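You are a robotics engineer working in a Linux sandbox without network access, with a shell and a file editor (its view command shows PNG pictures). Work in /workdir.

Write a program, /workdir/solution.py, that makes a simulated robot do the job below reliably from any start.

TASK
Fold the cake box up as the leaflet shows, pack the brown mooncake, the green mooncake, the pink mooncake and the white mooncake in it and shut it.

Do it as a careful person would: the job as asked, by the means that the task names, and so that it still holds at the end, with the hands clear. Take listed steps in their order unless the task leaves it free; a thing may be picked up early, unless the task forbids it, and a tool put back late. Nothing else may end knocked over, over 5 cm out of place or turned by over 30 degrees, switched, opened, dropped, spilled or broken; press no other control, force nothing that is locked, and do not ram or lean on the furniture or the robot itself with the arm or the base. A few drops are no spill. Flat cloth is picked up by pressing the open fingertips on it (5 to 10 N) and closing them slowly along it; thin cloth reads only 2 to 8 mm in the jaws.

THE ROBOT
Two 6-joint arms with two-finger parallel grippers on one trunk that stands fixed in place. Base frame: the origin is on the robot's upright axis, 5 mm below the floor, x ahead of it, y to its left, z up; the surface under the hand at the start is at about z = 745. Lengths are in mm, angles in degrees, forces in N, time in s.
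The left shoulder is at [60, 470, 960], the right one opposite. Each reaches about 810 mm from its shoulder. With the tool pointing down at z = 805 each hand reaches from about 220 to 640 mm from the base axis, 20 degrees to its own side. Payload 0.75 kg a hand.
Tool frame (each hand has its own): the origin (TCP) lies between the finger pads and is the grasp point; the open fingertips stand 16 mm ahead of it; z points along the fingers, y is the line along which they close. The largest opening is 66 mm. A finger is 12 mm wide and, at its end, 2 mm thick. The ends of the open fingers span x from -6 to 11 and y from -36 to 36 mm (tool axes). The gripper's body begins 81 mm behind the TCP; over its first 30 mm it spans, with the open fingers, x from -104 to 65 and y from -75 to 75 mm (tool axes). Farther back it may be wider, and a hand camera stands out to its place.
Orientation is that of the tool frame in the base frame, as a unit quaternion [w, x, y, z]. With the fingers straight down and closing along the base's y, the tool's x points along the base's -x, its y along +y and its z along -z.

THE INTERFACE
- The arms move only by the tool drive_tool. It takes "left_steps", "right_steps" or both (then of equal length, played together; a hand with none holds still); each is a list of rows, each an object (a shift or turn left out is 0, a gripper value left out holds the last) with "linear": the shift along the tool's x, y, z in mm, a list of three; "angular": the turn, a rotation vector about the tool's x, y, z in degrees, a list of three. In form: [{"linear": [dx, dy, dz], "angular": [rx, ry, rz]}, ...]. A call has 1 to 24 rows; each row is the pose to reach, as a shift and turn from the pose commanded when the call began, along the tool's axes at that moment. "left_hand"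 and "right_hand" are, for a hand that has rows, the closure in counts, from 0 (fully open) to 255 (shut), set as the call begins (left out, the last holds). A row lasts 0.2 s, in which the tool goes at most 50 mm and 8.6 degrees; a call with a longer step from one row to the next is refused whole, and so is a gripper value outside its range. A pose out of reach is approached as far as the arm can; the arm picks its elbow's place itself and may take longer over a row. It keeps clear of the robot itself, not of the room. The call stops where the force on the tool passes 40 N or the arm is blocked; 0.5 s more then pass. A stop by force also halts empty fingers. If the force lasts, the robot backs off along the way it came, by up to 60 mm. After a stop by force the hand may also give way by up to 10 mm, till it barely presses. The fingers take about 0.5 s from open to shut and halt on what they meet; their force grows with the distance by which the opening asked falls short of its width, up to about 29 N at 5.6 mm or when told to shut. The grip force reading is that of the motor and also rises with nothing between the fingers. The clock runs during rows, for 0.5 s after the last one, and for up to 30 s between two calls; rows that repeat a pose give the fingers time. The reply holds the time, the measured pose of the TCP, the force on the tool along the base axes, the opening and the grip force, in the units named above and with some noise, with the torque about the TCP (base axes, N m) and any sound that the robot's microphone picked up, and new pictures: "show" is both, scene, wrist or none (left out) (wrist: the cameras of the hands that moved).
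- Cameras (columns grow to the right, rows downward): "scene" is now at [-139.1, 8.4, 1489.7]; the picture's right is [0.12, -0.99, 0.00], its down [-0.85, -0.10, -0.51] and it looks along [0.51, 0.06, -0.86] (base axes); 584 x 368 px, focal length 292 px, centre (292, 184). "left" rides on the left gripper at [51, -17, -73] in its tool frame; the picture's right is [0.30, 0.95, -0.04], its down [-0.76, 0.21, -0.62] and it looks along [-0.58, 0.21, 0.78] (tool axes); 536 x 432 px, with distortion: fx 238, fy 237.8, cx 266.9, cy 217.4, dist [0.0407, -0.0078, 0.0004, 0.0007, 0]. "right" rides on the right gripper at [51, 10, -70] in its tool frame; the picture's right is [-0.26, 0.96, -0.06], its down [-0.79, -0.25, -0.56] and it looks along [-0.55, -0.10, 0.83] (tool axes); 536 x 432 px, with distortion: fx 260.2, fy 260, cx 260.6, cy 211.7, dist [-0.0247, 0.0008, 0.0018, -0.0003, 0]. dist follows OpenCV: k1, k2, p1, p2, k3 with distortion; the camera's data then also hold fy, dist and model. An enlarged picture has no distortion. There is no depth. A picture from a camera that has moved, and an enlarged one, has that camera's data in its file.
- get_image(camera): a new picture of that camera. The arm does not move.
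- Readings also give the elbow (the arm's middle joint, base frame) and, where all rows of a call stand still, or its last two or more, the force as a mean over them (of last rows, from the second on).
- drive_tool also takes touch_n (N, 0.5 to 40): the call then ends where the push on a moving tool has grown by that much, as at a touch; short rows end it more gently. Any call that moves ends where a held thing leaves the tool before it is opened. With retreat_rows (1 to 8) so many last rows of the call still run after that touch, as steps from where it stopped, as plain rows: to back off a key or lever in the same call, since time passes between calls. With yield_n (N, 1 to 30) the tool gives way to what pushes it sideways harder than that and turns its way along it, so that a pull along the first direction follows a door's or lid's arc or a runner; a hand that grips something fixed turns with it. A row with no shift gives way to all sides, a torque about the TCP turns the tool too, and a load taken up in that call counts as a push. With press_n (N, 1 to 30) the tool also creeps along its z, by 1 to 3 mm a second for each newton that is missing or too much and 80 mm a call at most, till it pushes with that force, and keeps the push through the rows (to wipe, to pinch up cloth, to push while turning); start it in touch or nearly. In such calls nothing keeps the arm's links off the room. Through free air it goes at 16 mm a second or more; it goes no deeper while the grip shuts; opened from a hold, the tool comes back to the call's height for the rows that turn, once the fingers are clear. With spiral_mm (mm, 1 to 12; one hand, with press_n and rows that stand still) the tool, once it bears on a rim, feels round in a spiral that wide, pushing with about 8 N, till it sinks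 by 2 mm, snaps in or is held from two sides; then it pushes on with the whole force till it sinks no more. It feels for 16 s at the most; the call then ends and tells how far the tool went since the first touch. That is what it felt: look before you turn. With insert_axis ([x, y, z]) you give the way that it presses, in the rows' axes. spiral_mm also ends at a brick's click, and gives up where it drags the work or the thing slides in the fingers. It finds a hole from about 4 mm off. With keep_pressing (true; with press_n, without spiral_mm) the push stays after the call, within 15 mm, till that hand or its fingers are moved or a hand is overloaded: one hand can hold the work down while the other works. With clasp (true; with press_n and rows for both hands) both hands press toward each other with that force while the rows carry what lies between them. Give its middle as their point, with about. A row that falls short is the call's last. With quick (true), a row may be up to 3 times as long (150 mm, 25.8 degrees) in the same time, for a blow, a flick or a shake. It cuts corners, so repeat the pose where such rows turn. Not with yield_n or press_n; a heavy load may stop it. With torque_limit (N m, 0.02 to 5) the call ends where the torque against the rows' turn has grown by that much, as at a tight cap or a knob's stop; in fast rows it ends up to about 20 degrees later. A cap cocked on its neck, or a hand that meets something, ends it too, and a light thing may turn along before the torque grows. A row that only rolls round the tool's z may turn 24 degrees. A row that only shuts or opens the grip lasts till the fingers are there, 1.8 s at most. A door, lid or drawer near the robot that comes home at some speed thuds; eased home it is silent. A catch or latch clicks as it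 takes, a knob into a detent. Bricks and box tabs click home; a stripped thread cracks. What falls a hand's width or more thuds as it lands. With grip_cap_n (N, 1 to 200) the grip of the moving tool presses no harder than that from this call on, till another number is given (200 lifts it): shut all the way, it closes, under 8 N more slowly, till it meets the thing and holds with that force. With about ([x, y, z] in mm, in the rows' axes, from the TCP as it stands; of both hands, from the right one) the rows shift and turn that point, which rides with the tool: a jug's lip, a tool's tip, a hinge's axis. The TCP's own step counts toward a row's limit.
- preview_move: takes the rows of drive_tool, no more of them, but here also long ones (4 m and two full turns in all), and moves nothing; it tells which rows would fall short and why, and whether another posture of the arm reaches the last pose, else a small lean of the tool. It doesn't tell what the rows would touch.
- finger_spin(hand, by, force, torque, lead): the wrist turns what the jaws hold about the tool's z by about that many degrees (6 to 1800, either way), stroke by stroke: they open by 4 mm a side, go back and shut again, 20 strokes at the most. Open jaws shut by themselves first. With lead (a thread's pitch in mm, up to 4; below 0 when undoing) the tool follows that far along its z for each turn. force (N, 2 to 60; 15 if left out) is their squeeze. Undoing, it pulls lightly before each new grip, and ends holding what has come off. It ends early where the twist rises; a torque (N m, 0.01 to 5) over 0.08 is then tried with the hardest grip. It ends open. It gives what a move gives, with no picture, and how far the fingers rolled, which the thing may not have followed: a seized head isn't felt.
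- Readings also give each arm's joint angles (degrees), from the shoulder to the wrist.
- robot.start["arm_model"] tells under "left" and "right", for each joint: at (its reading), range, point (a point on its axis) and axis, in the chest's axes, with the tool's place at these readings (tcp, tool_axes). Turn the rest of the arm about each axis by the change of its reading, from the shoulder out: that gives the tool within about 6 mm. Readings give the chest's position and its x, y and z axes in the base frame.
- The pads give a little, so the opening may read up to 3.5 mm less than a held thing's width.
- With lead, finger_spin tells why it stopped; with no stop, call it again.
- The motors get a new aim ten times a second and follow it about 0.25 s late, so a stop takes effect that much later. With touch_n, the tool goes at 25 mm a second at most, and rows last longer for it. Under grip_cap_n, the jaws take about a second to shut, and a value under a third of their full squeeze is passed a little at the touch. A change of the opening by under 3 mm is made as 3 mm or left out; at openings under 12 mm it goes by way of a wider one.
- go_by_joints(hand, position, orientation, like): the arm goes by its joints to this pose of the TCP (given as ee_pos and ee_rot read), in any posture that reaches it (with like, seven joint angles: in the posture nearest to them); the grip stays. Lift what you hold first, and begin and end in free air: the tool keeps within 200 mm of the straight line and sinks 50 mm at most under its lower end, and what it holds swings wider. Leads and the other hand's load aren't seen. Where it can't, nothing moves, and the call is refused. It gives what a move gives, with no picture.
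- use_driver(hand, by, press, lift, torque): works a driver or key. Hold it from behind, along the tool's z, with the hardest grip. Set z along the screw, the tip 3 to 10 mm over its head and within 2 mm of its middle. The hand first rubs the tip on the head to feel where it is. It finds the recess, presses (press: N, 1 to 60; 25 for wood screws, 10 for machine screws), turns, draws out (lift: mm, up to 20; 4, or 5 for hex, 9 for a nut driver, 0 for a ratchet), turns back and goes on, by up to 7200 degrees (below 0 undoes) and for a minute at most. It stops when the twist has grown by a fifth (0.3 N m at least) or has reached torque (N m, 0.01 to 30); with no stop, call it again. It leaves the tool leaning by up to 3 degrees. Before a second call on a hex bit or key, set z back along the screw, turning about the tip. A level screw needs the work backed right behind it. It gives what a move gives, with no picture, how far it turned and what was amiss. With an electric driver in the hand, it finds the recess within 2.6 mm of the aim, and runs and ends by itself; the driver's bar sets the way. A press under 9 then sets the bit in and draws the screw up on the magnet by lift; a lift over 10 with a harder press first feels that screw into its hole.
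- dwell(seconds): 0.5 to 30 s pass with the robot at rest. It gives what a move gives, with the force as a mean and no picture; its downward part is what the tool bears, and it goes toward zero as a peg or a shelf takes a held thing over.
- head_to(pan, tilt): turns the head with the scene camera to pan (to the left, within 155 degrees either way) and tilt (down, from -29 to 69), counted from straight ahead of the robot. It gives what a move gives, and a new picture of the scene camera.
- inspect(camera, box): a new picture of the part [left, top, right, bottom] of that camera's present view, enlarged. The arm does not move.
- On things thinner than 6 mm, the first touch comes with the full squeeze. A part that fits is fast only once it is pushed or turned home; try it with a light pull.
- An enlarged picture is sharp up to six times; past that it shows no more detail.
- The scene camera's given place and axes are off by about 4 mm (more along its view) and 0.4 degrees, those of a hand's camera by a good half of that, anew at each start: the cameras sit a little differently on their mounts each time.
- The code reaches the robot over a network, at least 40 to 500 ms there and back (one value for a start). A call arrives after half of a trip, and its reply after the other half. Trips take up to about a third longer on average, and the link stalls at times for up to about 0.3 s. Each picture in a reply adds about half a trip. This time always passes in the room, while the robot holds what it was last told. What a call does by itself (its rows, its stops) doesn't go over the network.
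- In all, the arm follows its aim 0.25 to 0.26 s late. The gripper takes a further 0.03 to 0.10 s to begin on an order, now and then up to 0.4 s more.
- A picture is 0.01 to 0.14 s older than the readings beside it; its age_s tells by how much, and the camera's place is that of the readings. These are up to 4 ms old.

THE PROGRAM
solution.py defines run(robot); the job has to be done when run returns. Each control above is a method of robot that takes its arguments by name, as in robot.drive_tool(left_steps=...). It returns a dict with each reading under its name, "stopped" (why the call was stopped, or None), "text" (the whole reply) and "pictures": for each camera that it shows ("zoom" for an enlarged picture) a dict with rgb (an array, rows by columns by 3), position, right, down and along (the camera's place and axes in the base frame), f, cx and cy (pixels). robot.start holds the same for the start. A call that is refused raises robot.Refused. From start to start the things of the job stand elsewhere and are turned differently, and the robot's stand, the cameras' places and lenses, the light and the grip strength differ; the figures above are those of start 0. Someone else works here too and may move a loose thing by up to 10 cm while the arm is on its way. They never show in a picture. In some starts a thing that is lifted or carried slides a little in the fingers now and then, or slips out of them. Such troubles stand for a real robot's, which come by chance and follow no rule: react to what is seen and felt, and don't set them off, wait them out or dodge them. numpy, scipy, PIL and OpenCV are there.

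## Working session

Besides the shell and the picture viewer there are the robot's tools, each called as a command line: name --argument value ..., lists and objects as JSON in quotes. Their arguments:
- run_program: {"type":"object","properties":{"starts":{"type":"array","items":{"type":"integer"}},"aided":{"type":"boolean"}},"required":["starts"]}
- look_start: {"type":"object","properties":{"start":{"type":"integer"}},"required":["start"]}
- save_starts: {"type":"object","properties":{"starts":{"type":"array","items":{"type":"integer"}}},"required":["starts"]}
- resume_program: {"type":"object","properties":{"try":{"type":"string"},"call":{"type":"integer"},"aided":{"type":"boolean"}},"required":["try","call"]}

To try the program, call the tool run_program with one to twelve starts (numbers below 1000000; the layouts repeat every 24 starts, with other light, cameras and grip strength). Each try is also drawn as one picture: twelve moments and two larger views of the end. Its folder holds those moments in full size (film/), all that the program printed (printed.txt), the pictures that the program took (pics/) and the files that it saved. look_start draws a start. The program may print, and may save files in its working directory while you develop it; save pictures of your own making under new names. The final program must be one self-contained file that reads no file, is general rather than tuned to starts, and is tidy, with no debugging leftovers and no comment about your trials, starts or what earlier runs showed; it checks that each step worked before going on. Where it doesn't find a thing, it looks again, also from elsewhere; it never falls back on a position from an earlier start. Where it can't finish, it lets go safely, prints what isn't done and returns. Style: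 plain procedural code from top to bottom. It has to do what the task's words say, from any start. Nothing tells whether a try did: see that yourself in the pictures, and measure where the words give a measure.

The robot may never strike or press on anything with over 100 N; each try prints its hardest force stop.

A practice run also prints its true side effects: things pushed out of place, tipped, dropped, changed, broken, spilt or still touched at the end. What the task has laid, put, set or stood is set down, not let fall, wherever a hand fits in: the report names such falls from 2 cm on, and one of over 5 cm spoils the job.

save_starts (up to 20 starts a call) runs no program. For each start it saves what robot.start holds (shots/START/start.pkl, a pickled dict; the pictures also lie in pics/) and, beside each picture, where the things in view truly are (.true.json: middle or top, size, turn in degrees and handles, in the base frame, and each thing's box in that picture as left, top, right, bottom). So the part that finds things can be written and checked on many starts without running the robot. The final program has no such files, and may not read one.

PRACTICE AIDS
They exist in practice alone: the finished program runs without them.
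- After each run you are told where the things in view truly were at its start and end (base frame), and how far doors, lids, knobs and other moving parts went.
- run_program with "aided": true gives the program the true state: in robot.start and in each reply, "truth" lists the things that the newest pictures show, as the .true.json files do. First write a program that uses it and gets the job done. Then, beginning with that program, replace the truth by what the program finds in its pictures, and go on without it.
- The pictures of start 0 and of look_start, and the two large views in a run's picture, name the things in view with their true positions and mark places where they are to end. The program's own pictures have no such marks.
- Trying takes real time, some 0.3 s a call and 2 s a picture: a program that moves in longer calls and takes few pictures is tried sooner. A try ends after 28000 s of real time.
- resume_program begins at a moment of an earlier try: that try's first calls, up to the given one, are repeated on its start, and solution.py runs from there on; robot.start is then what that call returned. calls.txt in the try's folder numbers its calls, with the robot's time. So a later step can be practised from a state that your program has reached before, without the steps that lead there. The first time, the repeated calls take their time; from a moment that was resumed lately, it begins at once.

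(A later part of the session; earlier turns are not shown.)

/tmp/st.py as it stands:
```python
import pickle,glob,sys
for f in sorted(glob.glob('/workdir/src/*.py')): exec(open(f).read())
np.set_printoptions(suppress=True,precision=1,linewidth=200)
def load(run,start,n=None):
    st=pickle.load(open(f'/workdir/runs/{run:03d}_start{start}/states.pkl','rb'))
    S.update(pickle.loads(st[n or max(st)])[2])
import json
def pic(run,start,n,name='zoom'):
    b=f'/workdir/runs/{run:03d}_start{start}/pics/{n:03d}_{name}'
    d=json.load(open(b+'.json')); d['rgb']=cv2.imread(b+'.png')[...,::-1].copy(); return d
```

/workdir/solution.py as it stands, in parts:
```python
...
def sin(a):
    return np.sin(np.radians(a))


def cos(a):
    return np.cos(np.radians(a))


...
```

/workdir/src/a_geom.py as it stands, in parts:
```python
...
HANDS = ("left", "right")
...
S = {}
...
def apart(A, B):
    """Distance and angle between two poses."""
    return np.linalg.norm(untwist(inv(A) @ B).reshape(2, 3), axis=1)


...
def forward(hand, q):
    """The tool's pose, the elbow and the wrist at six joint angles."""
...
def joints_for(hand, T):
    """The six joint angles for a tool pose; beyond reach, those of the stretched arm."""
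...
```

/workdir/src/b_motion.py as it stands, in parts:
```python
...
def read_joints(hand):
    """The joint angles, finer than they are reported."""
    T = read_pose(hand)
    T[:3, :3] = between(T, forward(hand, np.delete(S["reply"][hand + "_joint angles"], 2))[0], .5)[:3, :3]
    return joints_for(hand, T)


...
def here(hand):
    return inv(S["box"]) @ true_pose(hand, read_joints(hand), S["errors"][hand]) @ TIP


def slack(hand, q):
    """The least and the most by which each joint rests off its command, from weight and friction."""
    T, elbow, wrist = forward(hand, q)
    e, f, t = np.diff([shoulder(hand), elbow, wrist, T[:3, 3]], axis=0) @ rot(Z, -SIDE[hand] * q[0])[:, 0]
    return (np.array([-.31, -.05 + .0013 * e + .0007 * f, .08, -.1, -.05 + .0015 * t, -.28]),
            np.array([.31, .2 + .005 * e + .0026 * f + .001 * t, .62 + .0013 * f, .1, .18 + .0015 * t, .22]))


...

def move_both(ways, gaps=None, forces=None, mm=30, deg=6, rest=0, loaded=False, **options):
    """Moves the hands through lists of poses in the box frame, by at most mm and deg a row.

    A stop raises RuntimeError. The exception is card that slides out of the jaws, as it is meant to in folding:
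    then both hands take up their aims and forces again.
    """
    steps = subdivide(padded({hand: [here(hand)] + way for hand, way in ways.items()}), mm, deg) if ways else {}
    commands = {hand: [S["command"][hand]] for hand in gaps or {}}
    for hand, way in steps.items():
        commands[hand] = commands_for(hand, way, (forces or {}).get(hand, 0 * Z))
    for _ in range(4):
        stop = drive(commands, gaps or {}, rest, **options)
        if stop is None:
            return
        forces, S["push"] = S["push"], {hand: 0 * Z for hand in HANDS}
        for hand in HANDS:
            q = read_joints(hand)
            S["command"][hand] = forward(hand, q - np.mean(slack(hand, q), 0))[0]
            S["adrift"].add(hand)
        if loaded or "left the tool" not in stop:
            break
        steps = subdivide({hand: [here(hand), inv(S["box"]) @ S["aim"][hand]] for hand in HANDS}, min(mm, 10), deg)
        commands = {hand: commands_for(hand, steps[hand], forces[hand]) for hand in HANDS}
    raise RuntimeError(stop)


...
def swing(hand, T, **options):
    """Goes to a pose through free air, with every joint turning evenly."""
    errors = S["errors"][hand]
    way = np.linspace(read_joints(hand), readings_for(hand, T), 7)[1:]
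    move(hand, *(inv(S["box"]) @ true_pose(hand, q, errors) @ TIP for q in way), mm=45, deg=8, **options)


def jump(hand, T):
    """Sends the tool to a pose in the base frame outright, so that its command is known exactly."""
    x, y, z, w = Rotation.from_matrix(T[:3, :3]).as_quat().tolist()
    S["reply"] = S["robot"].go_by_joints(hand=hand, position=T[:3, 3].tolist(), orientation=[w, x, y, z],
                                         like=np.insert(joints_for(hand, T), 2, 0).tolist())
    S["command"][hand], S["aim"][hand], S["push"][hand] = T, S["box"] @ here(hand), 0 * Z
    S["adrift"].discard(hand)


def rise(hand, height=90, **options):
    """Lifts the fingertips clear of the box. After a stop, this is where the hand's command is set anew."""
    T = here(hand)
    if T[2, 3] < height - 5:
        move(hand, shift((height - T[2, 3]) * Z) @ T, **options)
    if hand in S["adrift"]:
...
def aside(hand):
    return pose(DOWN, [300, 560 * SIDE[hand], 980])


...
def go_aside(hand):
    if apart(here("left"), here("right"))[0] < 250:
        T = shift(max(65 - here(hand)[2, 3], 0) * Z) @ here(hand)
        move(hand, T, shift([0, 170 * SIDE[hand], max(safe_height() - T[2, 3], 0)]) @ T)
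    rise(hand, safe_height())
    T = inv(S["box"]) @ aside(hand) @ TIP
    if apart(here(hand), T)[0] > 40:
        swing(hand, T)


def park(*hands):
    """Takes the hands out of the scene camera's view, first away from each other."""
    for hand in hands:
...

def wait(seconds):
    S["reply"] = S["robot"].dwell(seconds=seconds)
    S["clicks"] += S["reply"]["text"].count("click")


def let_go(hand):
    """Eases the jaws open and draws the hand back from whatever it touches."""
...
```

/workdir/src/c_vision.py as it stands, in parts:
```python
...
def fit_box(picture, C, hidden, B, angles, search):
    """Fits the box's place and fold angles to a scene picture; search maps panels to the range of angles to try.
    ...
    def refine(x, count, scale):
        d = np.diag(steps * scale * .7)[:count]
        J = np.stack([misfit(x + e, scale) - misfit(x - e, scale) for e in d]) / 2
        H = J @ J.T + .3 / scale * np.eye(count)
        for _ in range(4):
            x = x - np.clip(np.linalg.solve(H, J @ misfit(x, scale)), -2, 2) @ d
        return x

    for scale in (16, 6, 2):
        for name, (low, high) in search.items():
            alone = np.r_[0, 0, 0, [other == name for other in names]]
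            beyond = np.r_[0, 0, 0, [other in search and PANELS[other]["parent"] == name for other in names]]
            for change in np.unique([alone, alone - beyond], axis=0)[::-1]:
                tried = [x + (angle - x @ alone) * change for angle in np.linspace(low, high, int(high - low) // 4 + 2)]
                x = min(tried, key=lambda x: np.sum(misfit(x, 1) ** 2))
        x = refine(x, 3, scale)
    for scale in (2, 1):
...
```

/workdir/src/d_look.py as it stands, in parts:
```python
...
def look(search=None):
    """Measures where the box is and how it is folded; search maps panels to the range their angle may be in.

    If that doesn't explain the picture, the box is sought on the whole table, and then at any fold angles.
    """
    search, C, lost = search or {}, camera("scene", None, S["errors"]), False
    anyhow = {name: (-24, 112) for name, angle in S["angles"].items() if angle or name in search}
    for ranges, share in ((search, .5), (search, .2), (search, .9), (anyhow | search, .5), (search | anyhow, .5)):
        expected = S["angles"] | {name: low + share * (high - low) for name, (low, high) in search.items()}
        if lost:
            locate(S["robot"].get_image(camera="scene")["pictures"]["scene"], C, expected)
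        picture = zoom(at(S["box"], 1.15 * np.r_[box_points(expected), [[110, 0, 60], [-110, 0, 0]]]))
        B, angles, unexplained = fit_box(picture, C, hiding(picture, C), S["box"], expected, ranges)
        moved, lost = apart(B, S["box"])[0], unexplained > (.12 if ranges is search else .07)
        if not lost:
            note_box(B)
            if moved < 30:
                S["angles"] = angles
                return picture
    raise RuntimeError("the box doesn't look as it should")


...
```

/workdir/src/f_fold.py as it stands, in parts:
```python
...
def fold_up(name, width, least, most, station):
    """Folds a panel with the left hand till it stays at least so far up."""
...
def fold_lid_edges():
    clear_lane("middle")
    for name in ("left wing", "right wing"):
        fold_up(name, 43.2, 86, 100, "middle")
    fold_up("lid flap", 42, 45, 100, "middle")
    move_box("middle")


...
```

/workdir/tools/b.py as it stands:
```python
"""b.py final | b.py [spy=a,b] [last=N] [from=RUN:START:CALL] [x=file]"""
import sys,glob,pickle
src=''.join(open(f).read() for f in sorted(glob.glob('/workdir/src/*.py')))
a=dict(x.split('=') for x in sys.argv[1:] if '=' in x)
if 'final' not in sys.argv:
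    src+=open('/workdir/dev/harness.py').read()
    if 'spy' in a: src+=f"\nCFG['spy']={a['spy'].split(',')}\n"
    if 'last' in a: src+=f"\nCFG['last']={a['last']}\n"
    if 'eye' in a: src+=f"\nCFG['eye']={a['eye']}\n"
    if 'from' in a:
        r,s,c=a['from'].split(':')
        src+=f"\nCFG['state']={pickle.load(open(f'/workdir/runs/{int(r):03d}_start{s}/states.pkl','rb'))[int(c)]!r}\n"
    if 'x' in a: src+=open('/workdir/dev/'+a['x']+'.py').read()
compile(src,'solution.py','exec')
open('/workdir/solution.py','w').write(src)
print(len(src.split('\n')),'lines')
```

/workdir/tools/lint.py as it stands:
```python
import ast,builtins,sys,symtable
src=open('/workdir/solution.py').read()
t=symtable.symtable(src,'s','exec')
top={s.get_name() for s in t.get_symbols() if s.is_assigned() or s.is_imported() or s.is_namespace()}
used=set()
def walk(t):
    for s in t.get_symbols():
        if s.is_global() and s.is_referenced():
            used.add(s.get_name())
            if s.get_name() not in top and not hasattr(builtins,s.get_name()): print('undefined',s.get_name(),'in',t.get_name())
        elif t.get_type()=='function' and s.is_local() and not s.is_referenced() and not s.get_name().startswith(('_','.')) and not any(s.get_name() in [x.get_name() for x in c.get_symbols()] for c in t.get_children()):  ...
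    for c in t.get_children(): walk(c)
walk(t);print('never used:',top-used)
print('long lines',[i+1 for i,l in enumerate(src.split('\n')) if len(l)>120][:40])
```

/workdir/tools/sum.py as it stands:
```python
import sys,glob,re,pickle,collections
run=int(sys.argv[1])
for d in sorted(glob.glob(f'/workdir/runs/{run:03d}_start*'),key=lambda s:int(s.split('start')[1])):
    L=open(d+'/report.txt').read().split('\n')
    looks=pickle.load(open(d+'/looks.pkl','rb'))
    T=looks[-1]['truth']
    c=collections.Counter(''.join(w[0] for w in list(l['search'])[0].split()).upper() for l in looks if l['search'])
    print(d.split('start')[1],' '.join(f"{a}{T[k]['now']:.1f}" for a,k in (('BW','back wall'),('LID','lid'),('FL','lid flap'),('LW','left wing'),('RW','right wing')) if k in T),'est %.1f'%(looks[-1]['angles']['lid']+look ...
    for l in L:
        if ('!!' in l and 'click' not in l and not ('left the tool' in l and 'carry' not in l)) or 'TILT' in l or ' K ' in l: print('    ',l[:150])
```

View /tmp/a.png

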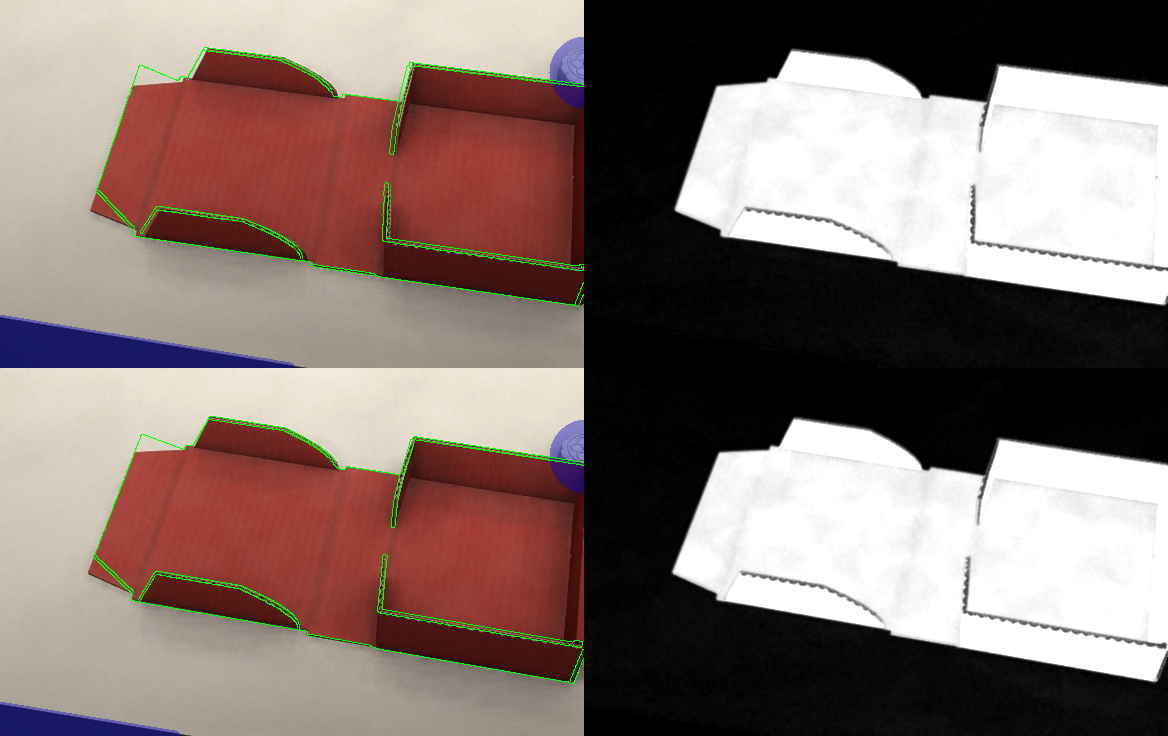

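```bash
cd /workdir && python3 - <<'E'
import sys;sys.path.insert(0,'tools');from ed import *
sub("for scale in (16, 6, 2):","for scale in (16, 6, 3, 2):")
sub("if moved < 30:","if moved < 15:")
sub('''        forces, S["push"] = S["push"], {hand: 0 * Z for hand in HANDS}
        for hand in HANDS:
            q = read_joints(hand)
            S["command"][hand] = forward(hand, q - np.mean(slack(hand, q), 0))[0]
            S["adrift"].add(hand)
''','''        forces = dict(S["push"])
        note_stop()
''')
sub('''def move_both(''','''def note_stop():
    """After a stop both hands hold where they are, and their commands are only roughly known."""
    for hand in HANDS:
        q = read_joints(hand)
        S["command"][hand], S["push"][hand] = forward(hand, q - np.mean(slack(hand, q), 0))[0], 0 * Z
        S["adrift"].add(hand)


def move_both(''')
fn('jump','''
def jump(hand, T):
    """Sends the tool to a pose in the base frame outright, so that its command is known exactly."""
    x, y, z, w = Rotation.from_matrix(T[:3, :3]).as_quat().tolist()
    for _ in range(4):
        S["reply"] = S["robot"].go_by_joints(hand=hand, position=T[:3, 3].tolist(), orientation=[w, x, y, z],
                                             like=np.insert(joints_for(hand, T), 2, 0).tolist())
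        if not S["reply"]["stopped"]:
            S["command"][hand], S["aim"][hand], S["push"][hand] = T, S["box"] @ here(hand), 0 * Z
            S["adrift"].discard(hand)
            return
        note_stop()
    raise RuntimeError(S["reply"]["stopped"])
''')
sub('''        swing(hand, T)


def park(''','''        swing(hand, T)
        jump(hand, aside(hand))


def park(''')
fn('wait','''
def wait(seconds):
    S["reply"] = S["robot"].dwell(seconds=seconds)
    if S["reply"]["stopped"]:
        note_stop()
''')
sub('fold_up("lid flap", 42, 45, 100, "middle")','fold_up("lid flap", 42, 46, 100, "middle")')
E
cat > /tmp/t.py <<'E'
exec(open('/tmp/st.py').read())
for L in pickle.load(open('/workdir/runs/073_start29/looks.pkl','rb')):
    if L['n'] in (667,751,825):
        p=L['pic'];h=np.unpackbits(L['hidden'])[:p['rgb'][...,0].size].reshape(p['rgb'].shape[:2])>0
        ex=L['before'][1]|{n:(a+b)/2 for n,(a,b) in L['search'].items()}
        B,a,m=fit_box(p,L['C'],h,L['before'][0],ex,L['search'])
        print(L['n'],a['lid flap'],m,apart(B,L['before'][0]))
E
python3 /tmp/t.py
```

```text
667 -1.141306061149788 0.005430215 [25.6  0.4]
751 -1.3498593004267885 0.005126676 [18.9  0.2]
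825 36.00281634764335 0.013999505 [25.5  0.6]
```

```bash
cd /workdir && python3 tools/b.py
```

```text
1929 lines
```

run_program --starts '[53,40,41,42,43,49,51,52,54]' --aided true

```text
start 53: the program ran to its end; ended at 1832 s after 832 calls; force stops 0; side effects: none; picture: runs/074_start53/film.png
truly, at the start (base frame, mm): cake box middle [491.0, 219.0, 748.0], turned 15.0 degrees; brown mooncake middle [327.0, -81.0, 759.0], turned 70.0 degrees; cake box inside top [491.0, 221.0, 749.0], turned 15.0 degrees; green mooncake middle [458.0, -128.0, 759.0], turned 52.0 degrees; pink mooncake middle [326.0, -142.0, 759.0], turned 121.0 degrees; white mooncake middle [308.0, 86.0, 759.0], turned -141.0 degrees; cake box left front ear middle [410.0, 91.0, 748.0], turned to -0.0 degrees (shut 90.0, open 0.0); cake box left back ear middle [356.0, 288.0, 748.0], turned to 0.0 degrees (shut 90.0, open 0.0); cake box left side middle [383.0, 190.0, 748.0], turned to -0.0 degrees (shut 90.0, open 0.0); cake box left lid wing middle [340.0, 388.0, 748.0], turned to 0.0 degrees (shut 90.0, open 0.0); cake box inner wall middle [533.0, 65.0, 748.0], turned to -0.0 degrees (shut 90.0, open 0.0); cake box back wall middle [464.0, 318.0, 748.0], turned to -0.0 degrees (shut 90.0, open 0.0); cake box wall top middle [525.0, 93.0, 748.0], turned to -0.0 degrees (shut 90.0, open 0.0); cake box front wall middle [518.0, 121.0, 748.0], turned to -0.0 degrees (shut 90.0, open 0.0); cake box lid middle [439.0, 412.0, 748.0], turned to 0.0 degrees (shut 90.0, open 0.0); cake box right back ear middle [572.0, 347.0, 748.0], turned to 0.0 degrees (shut 90.0, open 0.0)
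truly, at the end (base frame, mm): cake box middle [384.0, -29.0, 748.0], turned -4.0 degrees
truly, parts that move: cake box left front ear turns from 90 (shut) to 0 (open) degrees: -0 at the start, -19.6 to 147.9 on the way, 89.6 at the end; cake box left back ear turns from 90 (shut) to 0 (open) degrees: 0 at the start, -19.6 to 148.4 on the way, 89.5 at the end; cake box left side turns from 90 (shut) to 0 (open) degrees: -0 at the start, -0 to 143.4 on the way, 88.9 at the end; cake box left lid wing turns from 90 (shut) to 0 (open) degrees: 0 at the start, 0 to 154.4 on the way, 89.3 at the end; cake box inner wall turns from 90 (shut) to 0 (open) degrees: -0 at the start, -0 to 126.9 on the way, 98.4 at the end; cake box back wall turns from 90 (shut) to 0 (open) degrees: -0 at the start, -1.6 to 90.5 on the way, 87.6 at the end; cake box wall top turns from 90 (shut) to 0 (open) degrees: -0 at the start, -0.1 to 83.2 on the way, 80.7 at the end; cake box front wall turns from 90 (shut) to 0 (open) degrees: -0 at the start, -2.4 to 91.3 on the way, 89.5 at the end
done

start 40: the program ran to its end; ended at 1545 s after 839 calls; force stops 0; side effects: none; picture: runs/074_start40/film.png
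truly, at the start (base frame, mm): cake box middle [520.0, 250.0, 743.0], turned -6.0 degrees; brown mooncake middle [391.0, 28.0, 754.0], turned 17.0 degrees; cake box inside top [521.0, 252.0, 744.0], turned -6.0 degrees; green mooncake middle [555.0, 14.0, 754.0], turned -73.0 degrees; pink mooncake middle [322.0, 15.0, 754.0], turned 86.0 degrees; white mooncake middle [368.0, -155.0, 754.0], turned 78.0 degrees; cake box left back ear middle [420.0, 364.0, 743.0], turned to 0.0 degrees (shut 90.0, open 0.0); cake box left lid wing middle [442.0, 462.0, 743.0], turned to 0.0 degrees (shut 90.0, open 0.0); cake box back wall middle [532.0, 352.0, 743.0], turned to -0.0 degrees (shut 90.0, open 0.0); cake box lid middle [543.0, 448.0, 743.0], turned to 0.0 degrees (shut 90.0, open 0.0); cake box left side middle [409.0, 262.0, 743.0], turned to -0.0 degrees (shut 90.0, open 0.0); cake box lid flap middle [553.0, 540.0, 743.0], turned to 0.0 degrees (shut 90.0, open 0.0); cake box right back ear middle [643.0, 338.0, 743.0], turned to 0.0 degrees (shut 90.0, open 0.0); cake box right lid wing middle [644.0, 440.0, 743.0], turned to 0.0 degrees (shut 90.0, open 0.0); cake box left front ear middle [398.0, 161.0, 743.0], turned to -0.0 degrees (shut 90.0, open 0.0); cake box right side middle [632.0, 237.0, 743.0], turned to -0.0 degrees (shut 90.0, open 0.0)
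truly, at the end (base frame, mm): cake box middle [380.0, -17.0, 743.0], turned -5.0 degrees
truly, parts that move: cake box left back ear turns from 90 (shut) to 0 (open) degrees: 0 at the start, -40 to 148.3 on the way, 90.5 at the end; cake box left lid wing turns from 90 (shut) to 0 (open) degrees: 0 at the start, 0 to 151.7 on the way, 87.9 at the end; cake box back wall turns from 90 (shut) to 0 (open) degrees: -0 at the start, -1.9 to 90.5 on the way, 88.2 at the end; cake box lid turns from 90 (shut) to 0 (open) degrees: 0 at the start, 0 to 93 on the way, 93 at the end; cake box left side turns from 90 (shut) to 0 (open) degrees: -0 at the start, -0 to 149.8 on the way, 89 at the end; cake box lid flap turns from 90 (shut) to 0 (open) degrees: 0 at the start, 0 to 114.4 on the way, 86.9 at the end; cake box right back ear turns from 90 (shut) to 0 (open) degrees: 0 at the start, -15.8 to 149.3 on the way, 90.5 at the end; cake box right lid wing turns from 90 (shut) to 0 (open) degrees: 0 at the start, 0 to 155.3 on the way, 91 at the end
done

start 41: the program ran to its end; ended at 1467 s after 788 calls; force stops 0; side effects: none; picture: runs/074_start41/film.png
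truly, at the start (base frame, mm): cake box middle [368.0, 280.0, 744.0], turned -22.0 degrees; brown mooncake middle [436.0, -58.0, 755.0], turned -46.0 degrees; cake box inside top [369.0, 282.0, 745.0], turned -22.0 degrees; green mooncake middle [523.0, -154.0, 755.0], turned 159.0 degrees; pink mooncake middle [378.0, 23.0, 755.0], turned 71.0 degrees; white mooncake middle [522.0, 58.0, 755.0], turned -144.0 degrees; cake box front wall middle [330.0, 185.0, 744.0], turned to 0.0 degrees (shut 90.0, open 0.0); cake box wall top middle [319.0, 158.0, 744.0], turned to 0.0 degrees (shut 90.0, open 0.0); cake box left side middle [264.0, 322.0, 744.0], turned to 0.0 degrees (shut 90.0, open 0.0); cake box left front ear middle [226.0, 227.0, 744.0], turned to -0.0 degrees (shut 90.0, open 0.0); cake box inner wall middle [309.0, 132.0, 744.0], turned to 0.0 degrees (shut 90.0, open 0.0); cake box right side middle [472.0, 238.0, 744.0], turned to 0.0 degrees (shut 90.0, open 0.0); cake box right front ear middle [434.0, 143.0, 744.0], turned to -0.0 degrees (shut 90.0, open 0.0); cake box back wall middle [406.0, 375.0, 744.0], turned to -0.0 degrees (shut 90.0, open 0.0); cake box left back ear middle [302.0, 416.0, 744.0], turned to 0.0 degrees (shut 90.0, open 0.0); cake box right back ear middle [510.0, 333.0, 744.0], turned to 0.0 degrees (shut 90.0, open 0.0)
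truly, at the end (base frame, mm): cake box middle [378.0, -33.0, 744.0], turned -4.0 degrees
truly, parts that move: cake box front wall turns from 90 (shut) to 0 (open) degrees: 0 at the start, -3.4 to 92.2 on the way, 89.5 at the end; cake box wall top turns from 90 (shut) to 0 (open) degrees: 0 at the start, -0.1 to 87.2 on the way, 84.6 at the end; cake box left side turns from 90 (shut) to 0 (open) degrees: 0 at the start, 0 to 141.9 on the way, 89 at the end; cake box left front ear turns from 90 (shut) to 0 (open) degrees: -0 at the start, -15.8 to 148.3 on the way, 89.6 at the end; cake box inner wall turns from 90 (shut) to 0 (open) degrees: 0 at the start, 0 to 119.9 on the way, 94.6 at the end; cake box right side turns from 90 (shut) to 0 (open) degrees: 0 at the start, 0 to 141.3 on the way, 89.4 at the end; cake box right front ear turns from 90 (shut) to 0 (open) degrees: -0 at the start, -13.8 to 147.4 on the way, 89.6 at the end; cake box back wall turns from 90 (shut) to 0 (open) degrees: -0 at the start, -1.3 to 90.5 on the way, 88.1 at the end
done

start 42: the program ran to its end; ended at 1566 s after 778 calls; force stops 0; side effects: none; picture: runs/074_start42/film.png
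truly, at the start (base frame, mm): cake box middle [371.0, 134.0, 745.0], turned -10.0 degrees; brown mooncake middle [537.0, -134.0, 758.0], turned -74.0 degrees; cake box inside top [371.0, 136.0, 747.0], turned -10.0 degrees; green mooncake middle [511.0, -265.0, 758.0], turned 124.0 degrees; pink mooncake middle [395.0, -173.0, 758.0], turned 49.0 degrees; white mooncake middle [307.0, -223.0, 758.0], turned 11.0 degrees; cake box front wall middle [354.0, 33.0, 745.0], turned to -0.0 degrees (shut 90.0, open 0.0); cake box wall top middle [349.0, 5.0, 745.0], turned to -0.0 degrees (shut 90.0, open 0.0); cake box inner wall middle [344.0, -23.0, 745.0], turned to -0.0 degrees (shut 90.0, open 0.0); cake box left front ear middle [243.0, 52.0, 745.0], turned to -0.0 degrees (shut 90.0, open 0.0); cake box right front ear middle [464.0, 15.0, 745.0], turned to -0.0 degrees (shut 90.0, open 0.0); cake box left side middle [260.0, 153.0, 745.0], turned to -0.0 degrees (shut 90.0, open 0.0); cake box right side middle [481.0, 116.0, 745.0], turned to -0.0 degrees (shut 90.0, open 0.0); cake box back wall middle [388.0, 235.0, 745.0], turned to -0.0 degrees (shut 90.0, open 0.0); cake box left back ear middle [277.0, 253.0, 745.0], turned to 0.0 degrees (shut 90.0, open 0.0); cake box right back ear middle [498.0, 216.0, 745.0], turned to 0.0 degrees (shut 90.0, open 0.0)
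truly, at the end (base frame, mm): cake box middle [374.0, -28.0, 745.0], turned -4.0 degrees
truly, parts that move: cake box front wall turns from 90 (shut) to 0 (open) degrees: -0 at the start, -1.6 to 92.3 on the way, 89.4 at the end; cake box wall top turns from 90 (shut) to 0 (open) degrees: -0 at the start, -0.1 to 88.3 on the way, 85.7 at the end; cake box inner wall turns from 90 (shut) to 0 (open) degrees: -0 at the start, -0 to 120.6 on the way, 93.5 at the end; cake box left front ear turns from 90 (shut) to 0 (open) degrees: -0 at the start, -18.9 to 147.5 on the way, 89.6 at the end; cake box right front ear turns from 90 (shut) to 0 (open) degrees: -0 at the start, -22.4 to 146.4 on the way, 89.6 at the end; cake box left side turns from 90 (shut) to 0 (open) degrees: -0 at the start, -0 to 143.1 on the way, 89 at the end; cake box right side turns from 90 (shut) to 0 (open) degrees: -0 at the start, -0 to 144.7 on the way, 89.4 at the end; cake box back wall turns from 90 (shut) to 0 (open) degrees: -0 at the start, -2 to 90.5 on the way, 89 at the end
done

start 43: the program ran to its end; ended at 1763 s after 795 calls; force stops 0; side effects: none; picture: runs/074_start43/film.png
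truly, at the start (base frame, mm): cake box middle [445.0, 139.0, 735.0], turned -22.0 degrees; brown mooncake middle [321.0, -91.0, 747.0], turned 128.0 degrees; cake box inside top [445.0, 141.0, 736.0], turned -22.0 degrees; green mooncake middle [432.0, -260.0, 747.0], turned 152.0 degrees; pink mooncake middle [500.0, -95.0, 747.0], turned -105.0 degrees; white mooncake middle [281.0, -143.0, 747.0], turned -46.0 degrees; cake box left front ear middle [302.0, 87.0, 735.0], turned to -0.0 degrees (shut 90.0, open 0.0); cake box front wall middle [406.0, 45.0, 735.0], turned to -0.0 degrees (shut 90.0, open 0.0); cake box wall top middle [395.0, 18.0, 735.0], turned to -0.0 degrees (shut 90.0, open 0.0); cake box inner wall middle [384.0, -8.0, 735.0], turned to -0.0 degrees (shut 90.0, open 0.0); cake box left side middle [341.0, 182.0, 735.0], turned to -0.0 degrees (shut 90.0, open 0.0); cake box right front ear middle [509.0, 2.0, 735.0], turned to -0.0 degrees (shut 90.0, open 0.0); cake box right side middle [548.0, 97.0, 735.0], turned to -0.0 degrees (shut 90.0, open 0.0); cake box left back ear middle [380.0, 276.0, 735.0], turned to 0.0 degrees (shut 90.0, open 0.0); cake box back wall middle [483.0, 234.0, 735.0], turned to -0.0 degrees (shut 90.0, open 0.0); cake box right back ear middle [587.0, 191.0, 735.0], turned to 0.0 degrees (shut 90.0, open 0.0)
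truly, at the end (base frame, mm): cake box middle [376.0, -25.0, 735.0], turned -6.0 degrees
truly, parts that move: cake box left front ear turns from 90 (shut) to 0 (open) degrees: -0 at the start, -18.9 to 147.5 on the way, 89.6 at the end; cake box front wall turns from 90 (shut) to 0 (open) degrees: -0 at the start, -1.8 to 92.7 on the way, 89.5 at the end; cake box wall top turns from 90 (shut) to 0 (open) degrees: -0 at the start, -0.1 to 83.9 on the way, 82.9 at the end; cake box inner wall turns from 90 (shut) to 0 (open) degrees: -0 at the start, -0 to 123.6 on the way, 96.2 at the end; cake box left side turns from 90 (shut) to 0 (open) degrees: -0 at the start, -0 to 143.1 on the way, 89 at the end; cake box right front ear turns from 90 (shut) to 0 (open) degrees: -0 at the start, -18.4 to 147.8 on the way, 89.6 at the end; cake box right side turns from 90 (shut) to 0 (open) degrees: -0 at the start, -0 to 143 on the way, 89.4 at the end; cake box left back ear turns from 90 (shut) to 0 (open) degrees: 0 at the start, -18.9 to 148.7 on the way, 90.3 at the end
done

start 49: the program ran to its end; ended at 1812 s after 841 calls; force stops 0; side effects: none; picture: runs/074_start49/film.png
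truly, at the start (base frame, mm): cake box middle [415.0, 168.0, 746.0], turned -52.0 degrees; brown mooncake middle [429.0, -67.0, 757.0], turned 45.0 degrees; cake box inside top [416.0, 169.0, 748.0], turned -52.0 degrees; green mooncake middle [331.0, -234.0, 757.0], turned -106.0 degrees; pink mooncake middle [303.0, -58.0, 757.0], turned -11.0 degrees; white mooncake middle [554.0, -1.0, 757.0], turned 128.0 degrees; cake box front wall middle [334.0, 105.0, 746.0], turned to -0.0 degrees (shut 90.0, open 0.0); cake box wall top middle [311.0, 88.0, 746.0], turned to -0.0 degrees (shut 90.0, open 0.0); cake box inner wall middle [289.0, 70.0, 746.0], turned to -0.0 degrees (shut 90.0, open 0.0); cake box left front ear middle [265.0, 194.0, 746.0], turned to -0.0 degrees (shut 90.0, open 0.0); cake box right front ear middle [402.0, 17.0, 746.0], turned to -0.0 degrees (shut 90.0, open 0.0); cake box left side middle [346.0, 257.0, 746.0], turned to -0.0 degrees (shut 90.0, open 0.0); cake box right side middle [484.0, 79.0, 746.0], turned to -0.0 degrees (shut 90.0, open 0.0); cake box back wall middle [496.0, 231.0, 746.0], turned to -0.0 degrees (shut 90.0, open 0.0); cake box left back ear middle [427.0, 319.0, 746.0], turned to 0.0 degrees (shut 90.0, open 0.0); cake box right back ear middle [564.0, 142.0, 746.0], turned to 0.0 degrees (shut 90.0, open 0.0)
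truly, at the end (base frame, mm): cake box middle [390.0, -21.0, 746.0], turned -1.0 degrees; cake box inside top [390.0, -20.0, 748.0], turned -1.0 degrees
truly, parts that move: cake box front wall turns from 90 (shut) to 0 (open) degrees: -0 at the start, -3.5 to 91.8 on the way, 89.5 at the end; cake box wall top turns from 90 (shut) to 0 (open) degrees: -0 at the start, -0.1 to 86.4 on the way, 83.6 at the end; cake box inner wall turns from 90 (shut) to 0 (open) degrees: -0 at the start, -0 to 125.6 on the way, 95.5 at the end; cake box left front ear turns from 90 (shut) to 0 (open) degrees: -0 at the start, -15.8 to 147.7 on the way, 89.6 at the end; cake box right front ear turns from 90 (shut) to 0 (open) degrees: -0 at the start, -15.9 to 146.7 on the way, 89.6 at the end; cake box left side turns from 90 (shut) to 0 (open) degrees: -0 at the start, -0 to 141.9 on the way, 89 at the end; cake box right side turns from 90 (shut) to 0 (open) degrees: -0 at the start, -0 to 142 on the way, 89.4 at the end; cake box back wall turns from 90 (shut) to 0 (open) degrees: -0 at the start, -1.6 to 90.5 on the way, 87.6 at the end
done

start 51: the program ran to its end; ended at 1660 s after 832 calls; force stops 0; side effects: none; picture: runs/074_start51/film.png
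truly, at the start (base frame, mm): cake box middle [385.0, 264.0, 747.0], turned 44.0 degrees; brown mooncake middle [541.0, -91.0, 758.0], turned -8.0 degrees; cake box inside top [384.0, 265.0, 749.0], turned 44.0 degrees; green mooncake middle [366.0, -144.0, 758.0], turned 115.0 degrees; pink mooncake middle [420.0, -7.0, 758.0], turned -58.0 degrees; white mooncake middle [510.0, -311.0, 758.0], turned -84.0 degrees; cake box left side middle [304.0, 186.0, 747.0], turned to 0.0 degrees (shut 90.0, open 0.0); cake box left front ear middle [375.0, 112.0, 747.0], turned to -0.0 degrees (shut 90.0, open 0.0); cake box front wall middle [455.0, 190.0, 747.0], turned to -0.0 degrees (shut 90.0, open 0.0); cake box wall top middle [475.0, 169.0, 747.0], turned to -0.0 degrees (shut 90.0, open 0.0); cake box left back ear middle [233.0, 260.0, 747.0], turned to 0.0 degrees (shut 90.0, open 0.0); cake box back wall middle [314.0, 338.0, 747.0], turned to -0.0 degrees (shut 90.0, open 0.0); cake box inner wall middle [495.0, 148.0, 747.0], turned to -0.0 degrees (shut 90.0, open 0.0); cake box right side middle [466.0, 341.0, 747.0], turned to -0.0 degrees (shut 90.0, open 0.0); cake box right front ear middle [536.0, 267.0, 747.0], turned to -0.0 degrees (shut 90.0, open 0.0); cake box right back ear middle [395.0, 415.0, 747.0], turned to 0.0 degrees (shut 90.0, open 0.0)
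truly, at the end (base frame, mm): cake box middle [384.0, -26.0, 747.0], turned -2.0 degrees
truly, parts that move: cake box left side turns from 90 (shut) to 0 (open) degrees: 0 at the start, 0 to 146.9 on the way, 88.9 at the end; cake box left front ear turns from 90 (shut) to 0 (open) degrees: -0 at the start, -27.9 to 147.9 on the way, 89.6 at the end; cake box front wall turns from 90 (shut) to 0 (open) degrees: -0 at the start, -2.2 to 92.1 on the way, 89.5 at the end; cake box wall top turns from 90 (shut) to 0 (open) degrees: -0 at the start, -0.1 to 83.4 on the way, 81.5 at the end; cake box left back ear turns from 90 (shut) to 0 (open) degrees: 0 at the start, -27.9 to 148.1 on the way, 90.1 at the end; cake box back wall turns from 90 (shut) to 0 (open) degrees: -0 at the start, -1.9 to 90.5 on the way, 87.6 at the end; cake box inner wall turns from 90 (shut) to 0 (open) degrees: -0 at the start, -0 to 121.5 on the way, 97.6 at the end; cake box right side turns from 90 (shut) to 0 (open) degrees: -0 at the start, -0 to 139.6 on the way, 89.4 at the end
done

start 52: the program ran to its end; ended at 1467 s after 796 calls; force stops 0; side effects: none; picture: runs/074_start52/film.png
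truly, at the start (base frame, mm): cake box middle [496.0, 279.0, 735.0], turned 14.0 degrees; brown mooncake middle [583.0, -253.0, 745.0], turned -13.0 degrees; cake box inside top [495.0, 281.0, 736.0], turned 14.0 degrees; green mooncake middle [481.0, 5.0, 745.0], turned 24.0 degrees; pink mooncake middle [360.0, -32.0, 745.0], turned -58.0 degrees; white mooncake middle [425.0, -121.0, 745.0], turned -47.0 degrees; cake box left side middle [387.0, 252.0, 735.0], turned to -0.0 degrees (shut 90.0, open 0.0); cake box left front ear middle [412.0, 153.0, 735.0], turned to -0.0 degrees (shut 90.0, open 0.0); cake box left back ear middle [362.0, 351.0, 735.0], turned to 0.0 degrees (shut 90.0, open 0.0); cake box front wall middle [521.0, 180.0, 735.0], turned to -0.0 degrees (shut 90.0, open 0.0); cake box wall top middle [528.0, 152.0, 735.0], turned to -0.0 degrees (shut 90.0, open 0.0); cake box inner wall middle [535.0, 124.0, 735.0], turned to -0.0 degrees (shut 90.0, open 0.0); cake box back wall middle [471.0, 378.0, 735.0], turned to -0.0 degrees (shut 90.0, open 0.0); cake box left lid wing middle [348.0, 451.0, 735.0], turned to 0.0 degrees (shut 90.0, open 0.0)
truly, at the end (base frame, mm): cake box middle [387.0, -24.0, 735.0], turned -4.0 degrees; cake box inside top [387.0, -22.0, 736.0], turned -4.0 degrees
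truly, parts that move: cake box left side turns from 90 (shut) to 0 (open) degrees: -0 at the start, -0 to 143.2 on the way, 89 at the end; cake box left front ear turns from 90 (shut) to 0 (open) degrees: -0 at the start, -18.9 to 148 on the way, 89.6 at the end; cake box left back ear turns from 90 (shut) to 0 (open) degrees: 0 at the start, -18.9 to 148.5 on the way, 89.6 at the end; cake box front wall turns from 90 (shut) to 0 (open) degrees: -0 at the start, -3.5 to 92.4 on the way, 89.5 at the end; cake box wall top turns from 90 (shut) to 0 (open) degrees: -0 at the start, -0.1 to 84.4 on the way, 83.4 at the end; cake box inner wall turns from 90 (shut) to 0 (open) degrees: -0 at the start, -0 to 120.8 on the way, 95.7 at the end; cake box back wall turns from 90 (shut) to 0 (open) degrees: -0 at the start, -1.9 to 90.5 on the way, 89.4 at the end; cake box left lid wing turns from 90 (shut) to 0 (open) degrees: 0 at the start, 0 to 152.8 on the way, 87.9 at the end
done

start 54: the program ran to its end; ended at 1737 s after 878 calls; force stops 0; side effects: none; picture: runs/074_start54/film.png
truly, at the start (base frame, mm): cake box middle [398.0, 308.0, 741.0], turned 46.0 degrees; brown mooncake middle [321.0, -23.0, 753.0], turned -119.0 degrees; cake box inside top [397.0, 310.0, 742.0], turned 46.0 degrees; green mooncake middle [479.0, -309.0, 753.0], turned 41.0 degrees; pink mooncake middle [409.0, -289.0, 753.0], turned -88.0 degrees; white mooncake middle [467.0, -64.0, 753.0], turned 174.0 degrees; cake box left front ear middle [396.0, 157.0, 741.0], turned to -0.0 degrees (shut 90.0, open 0.0); cake box left side middle [321.0, 227.0, 741.0], turned to 0.0 degrees (shut 90.0, open 0.0); cake box front wall middle [473.0, 238.0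, 741.0], turned to -0.0 degrees (shut 90.0, open 0.0); cake box wall top middle [494.0, 218.0, 741.0], turned to -0.0 degrees (shut 90.0, open 0.0); cake box inner wall middle [514.0, 198.0, 741.0], turned to -0.0 degrees (shut 90.0, open 0.0); cake box left back ear middle [248.0, 297.0, 741.0], turned to 0.0 degrees (shut 90.0, open 0.0); cake box back wall middle [324.0, 379.0, 741.0], turned to -0.0 degrees (shut 90.0, open 0.0); cake box right front ear middle [550.0, 319.0, 741.0], turned to -0.0 degrees (shut 90.0, open 0.0); cake box left lid wing middle [182.0, 374.0, 741.0], turned to 0.0 degrees (shut 90.0, open 0.0); cake box right side middle [476.0, 390.0, 741.0], turned to -0.0 degrees (shut 90.0, open 0.0)
truly, at the end (base frame, mm): cake box middle [372.0, -29.0, 741.0], turned -3.0 degrees
truly, parts that move: cake box left front ear turns from 90 (shut) to 0 (open) degrees: -0 at the start, -23.5 to 147.7 on the way, 89.6 at the end; cake box left side turns from 90 (shut) to 0 (open) degrees: 0 at the start, 0 to 144.8 on the way, 88.9 at the end; cake box front wall turns from 90 (shut) to 0 (open) degrees: -0 at the start, -3 to 92.6 on the way, 89.5 at the end; cake box wall top turns from 90 (shut) to 0 (open) degrees: -0 at the start, -0.3 to 82.6 on the way, 81.1 at the end; cake box inner wall turns from 90 (shut) to 0 (open) degrees: -0 at the start, -0 to 121.3 on the way, 98 at the end; cake box left back ear turns from 90 (shut) to 0 (open) degrees: 0 at the start, -23.5 to 148.4 on the way, 89.6 at the end; cake box back wall turns from 90 (shut) to 0 (open) degrees: -0 at the start, -2.9 to 90.5 on the way, 89.6 at the end; cake box right front ear turns from 90 (shut) to 0 (open) degrees: -0 at the start, -16.8 to 148.2 on the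 way, 89.6 at the end
done
```

```bash
cd /workdir; python3 tools/sum.py 74
```

```text
40 BW88.2 LID93.0 FL86.9 LW87.9 RW91.0 est 183.6 LS3 RS2 LFE1 RFE1 LBE1 RBE1 WT1 LW3 RW4 LF1 BW4 S 15 maxm 0.07
     39 K 84
     776 K 696 0.26@357,28
41 BW88.1 LID93.1 FL86.8 LW92.7 RW87.9 est 184.4 LS2 RS2 LFE1 RFE1 LBE1 RBE1 WT1 LW3 RW3 LF1 BW4 S 13 maxm 0.05
42 BW89.0 LID92.2 FL87.8 LW88.4 RW87.9 est 183.5 LS2 RS3 LFE1 RFE1 LBE1 RBE1 WT1 LW2 RW3 LF1 BW4 S 12 maxm 0.04
43 BW88.0 LID93.1 FL86.7 LW87.9 RW88.0 est 183.2 LS2 RS2 LFE1 RFE1 LBE1 RBE1 WT1 LW3 RW3 LF1 BW4 S 14 maxm 0.05
49 BW87.6 LID93.6 FL86.1 LW89.0 RW88.5 est 184.1 LS2 RS3 LFE1 RFE1 LBE1 RBE1 WT1 LW3 RW3 LF1 BW4 S 15 maxm 0.05
51 BW87.6 LID93.4 FL86.4 LW87.9 RW87.9 est 184.3 LS3 RS3 LFE1 RFE1 LBE1 RBE1 WT2 LW2 RW3 LF1 BW4 S 19 maxm 0.05
52 BW89.4 LID91.7 FL88.4 LW87.9 RW87.9 est 183.8 LS2 RS2 LFE1 RFE1 LBE1 RBE1 WT1 LW2 RW4 LF1 BW4 S 14 maxm 0.04
     73 K 84
     763 K 694 0.56@424,16 0.45@358,17 0.42@422,-45 0.33@355,-41
53 BW87.6 LID93.5 FL86.2 LW89.3 RW89.7 est 184.6 LS2 RS2 LFE1 RFE1 LBE1 RBE1 WT1 LW3 RW3 LF2 BW4 S 14 maxm 0.07
54 BW89.6 LID91.4 FL88.7 LW88.4 RW87.9 est 183.8 LS2 RS2 LFE1 RFE1 LBE1 RBE1 WT2 LW2 RW3 LF1 BW4 S 15 maxm 0.04
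     54 K 84
     810 !! carry:1068 stopped in row 2 (right hand): the held thing left the tool; the commanded pose is now the measured one
     810 !! attempt failed carry stopped in row 2 (right hand): the held thing left the tool; the commanded pose 
```

```bash
cd /workdir && cat > /tmp/t.py <<'E'
import pickle,glob,numpy as np
for d in sorted(glob.glob('/workdir/runs/07[34]*')):
    T=pickle.load(open(d+'/looks.pkl','rb'))
    L=[l for l in T if l['search'] and l['search'].get('back wall',(0,))[0]==86]
    if not L: print(d[-11:],'no lid step'); continue
    t=L[-1]['truth'];b=t['cake box'];a=np.radians(b['yaw']);R=np.array([[np.cos(a),np.sin(a),0],[-np.sin(a),np.cos(a),0],[0,0,1]])
    print(d[-11:],*(f"{k[0]} {','.join(f'{x:.0f}' for x in R@(np.array(t[k+' mooncake']['centre'])-b['centre']))} t{t[k+' mooncake']['tilt']:.0f} age{L[-1]['n']-t[k+' mooncake']['n']} |" for k in ('brown','green','pink','white')))
E
python3 /tmp/t.py; python3 tools/b.py final; python3 tools/lint.py | head; grep -n "open(\|pickle\|truth\|print(" solution.py
```

```text
073_start25 b 34,37,14 t0 age0 | g -33,38,14 t0 age0 | p 33,-22,14 t0 age0 | w -33,-19,14 t0 age0 |
073_start27 b 33,38,14 t0 age0 | g -32,38,14 t0 age0 | p 34,-22,14 t0 age0 | w -31,-23,14 t0 age0 |
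073_start28 b 32,39,13 t0 age0 | g -33,38,13 t0 age0 | p 31,-22,13 t0 age0 | w -34,-21,13 t0 age0 |
073_start29 no lid step
073_start31 b 32,39,13 t0 age0 | g -31,40,13 t0 age0 | p 33,-22,13 t0 age0 | w -31,-22,13 t0 age0 |
073_start34 b 35,36,15 t0 age0 | g -31,37,15 t0 age0 | p 32,-25,15 t0 age0 | w -32,-23,15 t0 age0 |
073_start35 b 33,34,15 t0 age0 | g -31,36,15 t0 age0 | p 35,-27,15 t0 age0 | w -32,-25,15 t0 age0 |
073_start57 b 33,37,14 t0 age0 | g -32,37,14 t0 age0 | p 33,-24,14 t0 age0 | w -33,-20,14 t0 age0 |
073_start94 b 34,37,15 t0 age0 | g -33,34,15 t0 age0 | p 33,-23,15 t0 age0 | w -35,-25,15 t0 age0 |
074_start40 b 34,38,14 t0 age0 | g -32,39,14 t0 age0 | p 34,-21,14 t0 age0 | w -32,-21,14 t0 age0 |
074_start41 b 33,36,14 t0 age0 | g -32,37,14 t0 age0 | p 34,-23,14 t0 age0 | w -33,-23,14 t0 age0 |
074_start42 b 32,36,16 t0 age0 | g -35,36,16 t0 age0 | p 32,-22,16 t0 age0 | w -33,-23,16 t0 age0 |
074_start43 b 32,34,15 t0 age0 | g -32,33,15 t0 age0 | p 33,-23,15 t0 age0 | w -32,-21,15 t0 age0 |
074_start49 b 34,37,14 t0 age0 | g -32,37,14 t0 age0 | p 33,-22,14 t0 age0 | w -32,-20,14 t0 age0 |
074_start51 b 33,39,14 t0 age0 | g -31,37,14 t0 age0 | p 34,-21,14 t0 age0 | w -33,-22,14 t0 age0 |
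074_start52 b 32,37,13 t0 age0 | g -33,35,13 t0 age0 | p 32,-24,13 t0 age0 | w -33,-23,13 t0 age0 |
074_start53 b 33,37,14 t0 age0 | g -30,36,14 t0 age0 | p 34,-23,14 t0 age0 | w -32,-21,14 t0 age0 |
074_start54 b 32,36,15 t0 age0 | g -34,32,15 t0 age0 | p 32,-25,15 t0 age0 | w -35,-28,15 t0 age0 |
1742 lines
unused hand in give
unused q in give
unused count in padded
unused rest in drive
unused direction in astride
unused name in fit_box
unused change in fit_box
unused angles in fit_camera
unused edge in fit_camera
unused angles in box_points
1087:def footprint(poses, angles):
1094:    own, box = S["cakes"][name], footprint([S["box"]], S["angles"])
1159:    lane = [footprint([between(A, B, u) for u in (0, .5, 1)], angles) for A, B, angles in zip(way, way[1:], folds)]
1201:    return bool(grips) or set_aside([name], rating([footprint([S["box"]], S["angles"])], 2))
1735:        print("The box is folded, packed and shut.")
1737:        print(f"Stopped: {trouble}. Not done: {', '.join(name for name, _ in STEPS[done:])}.")
```

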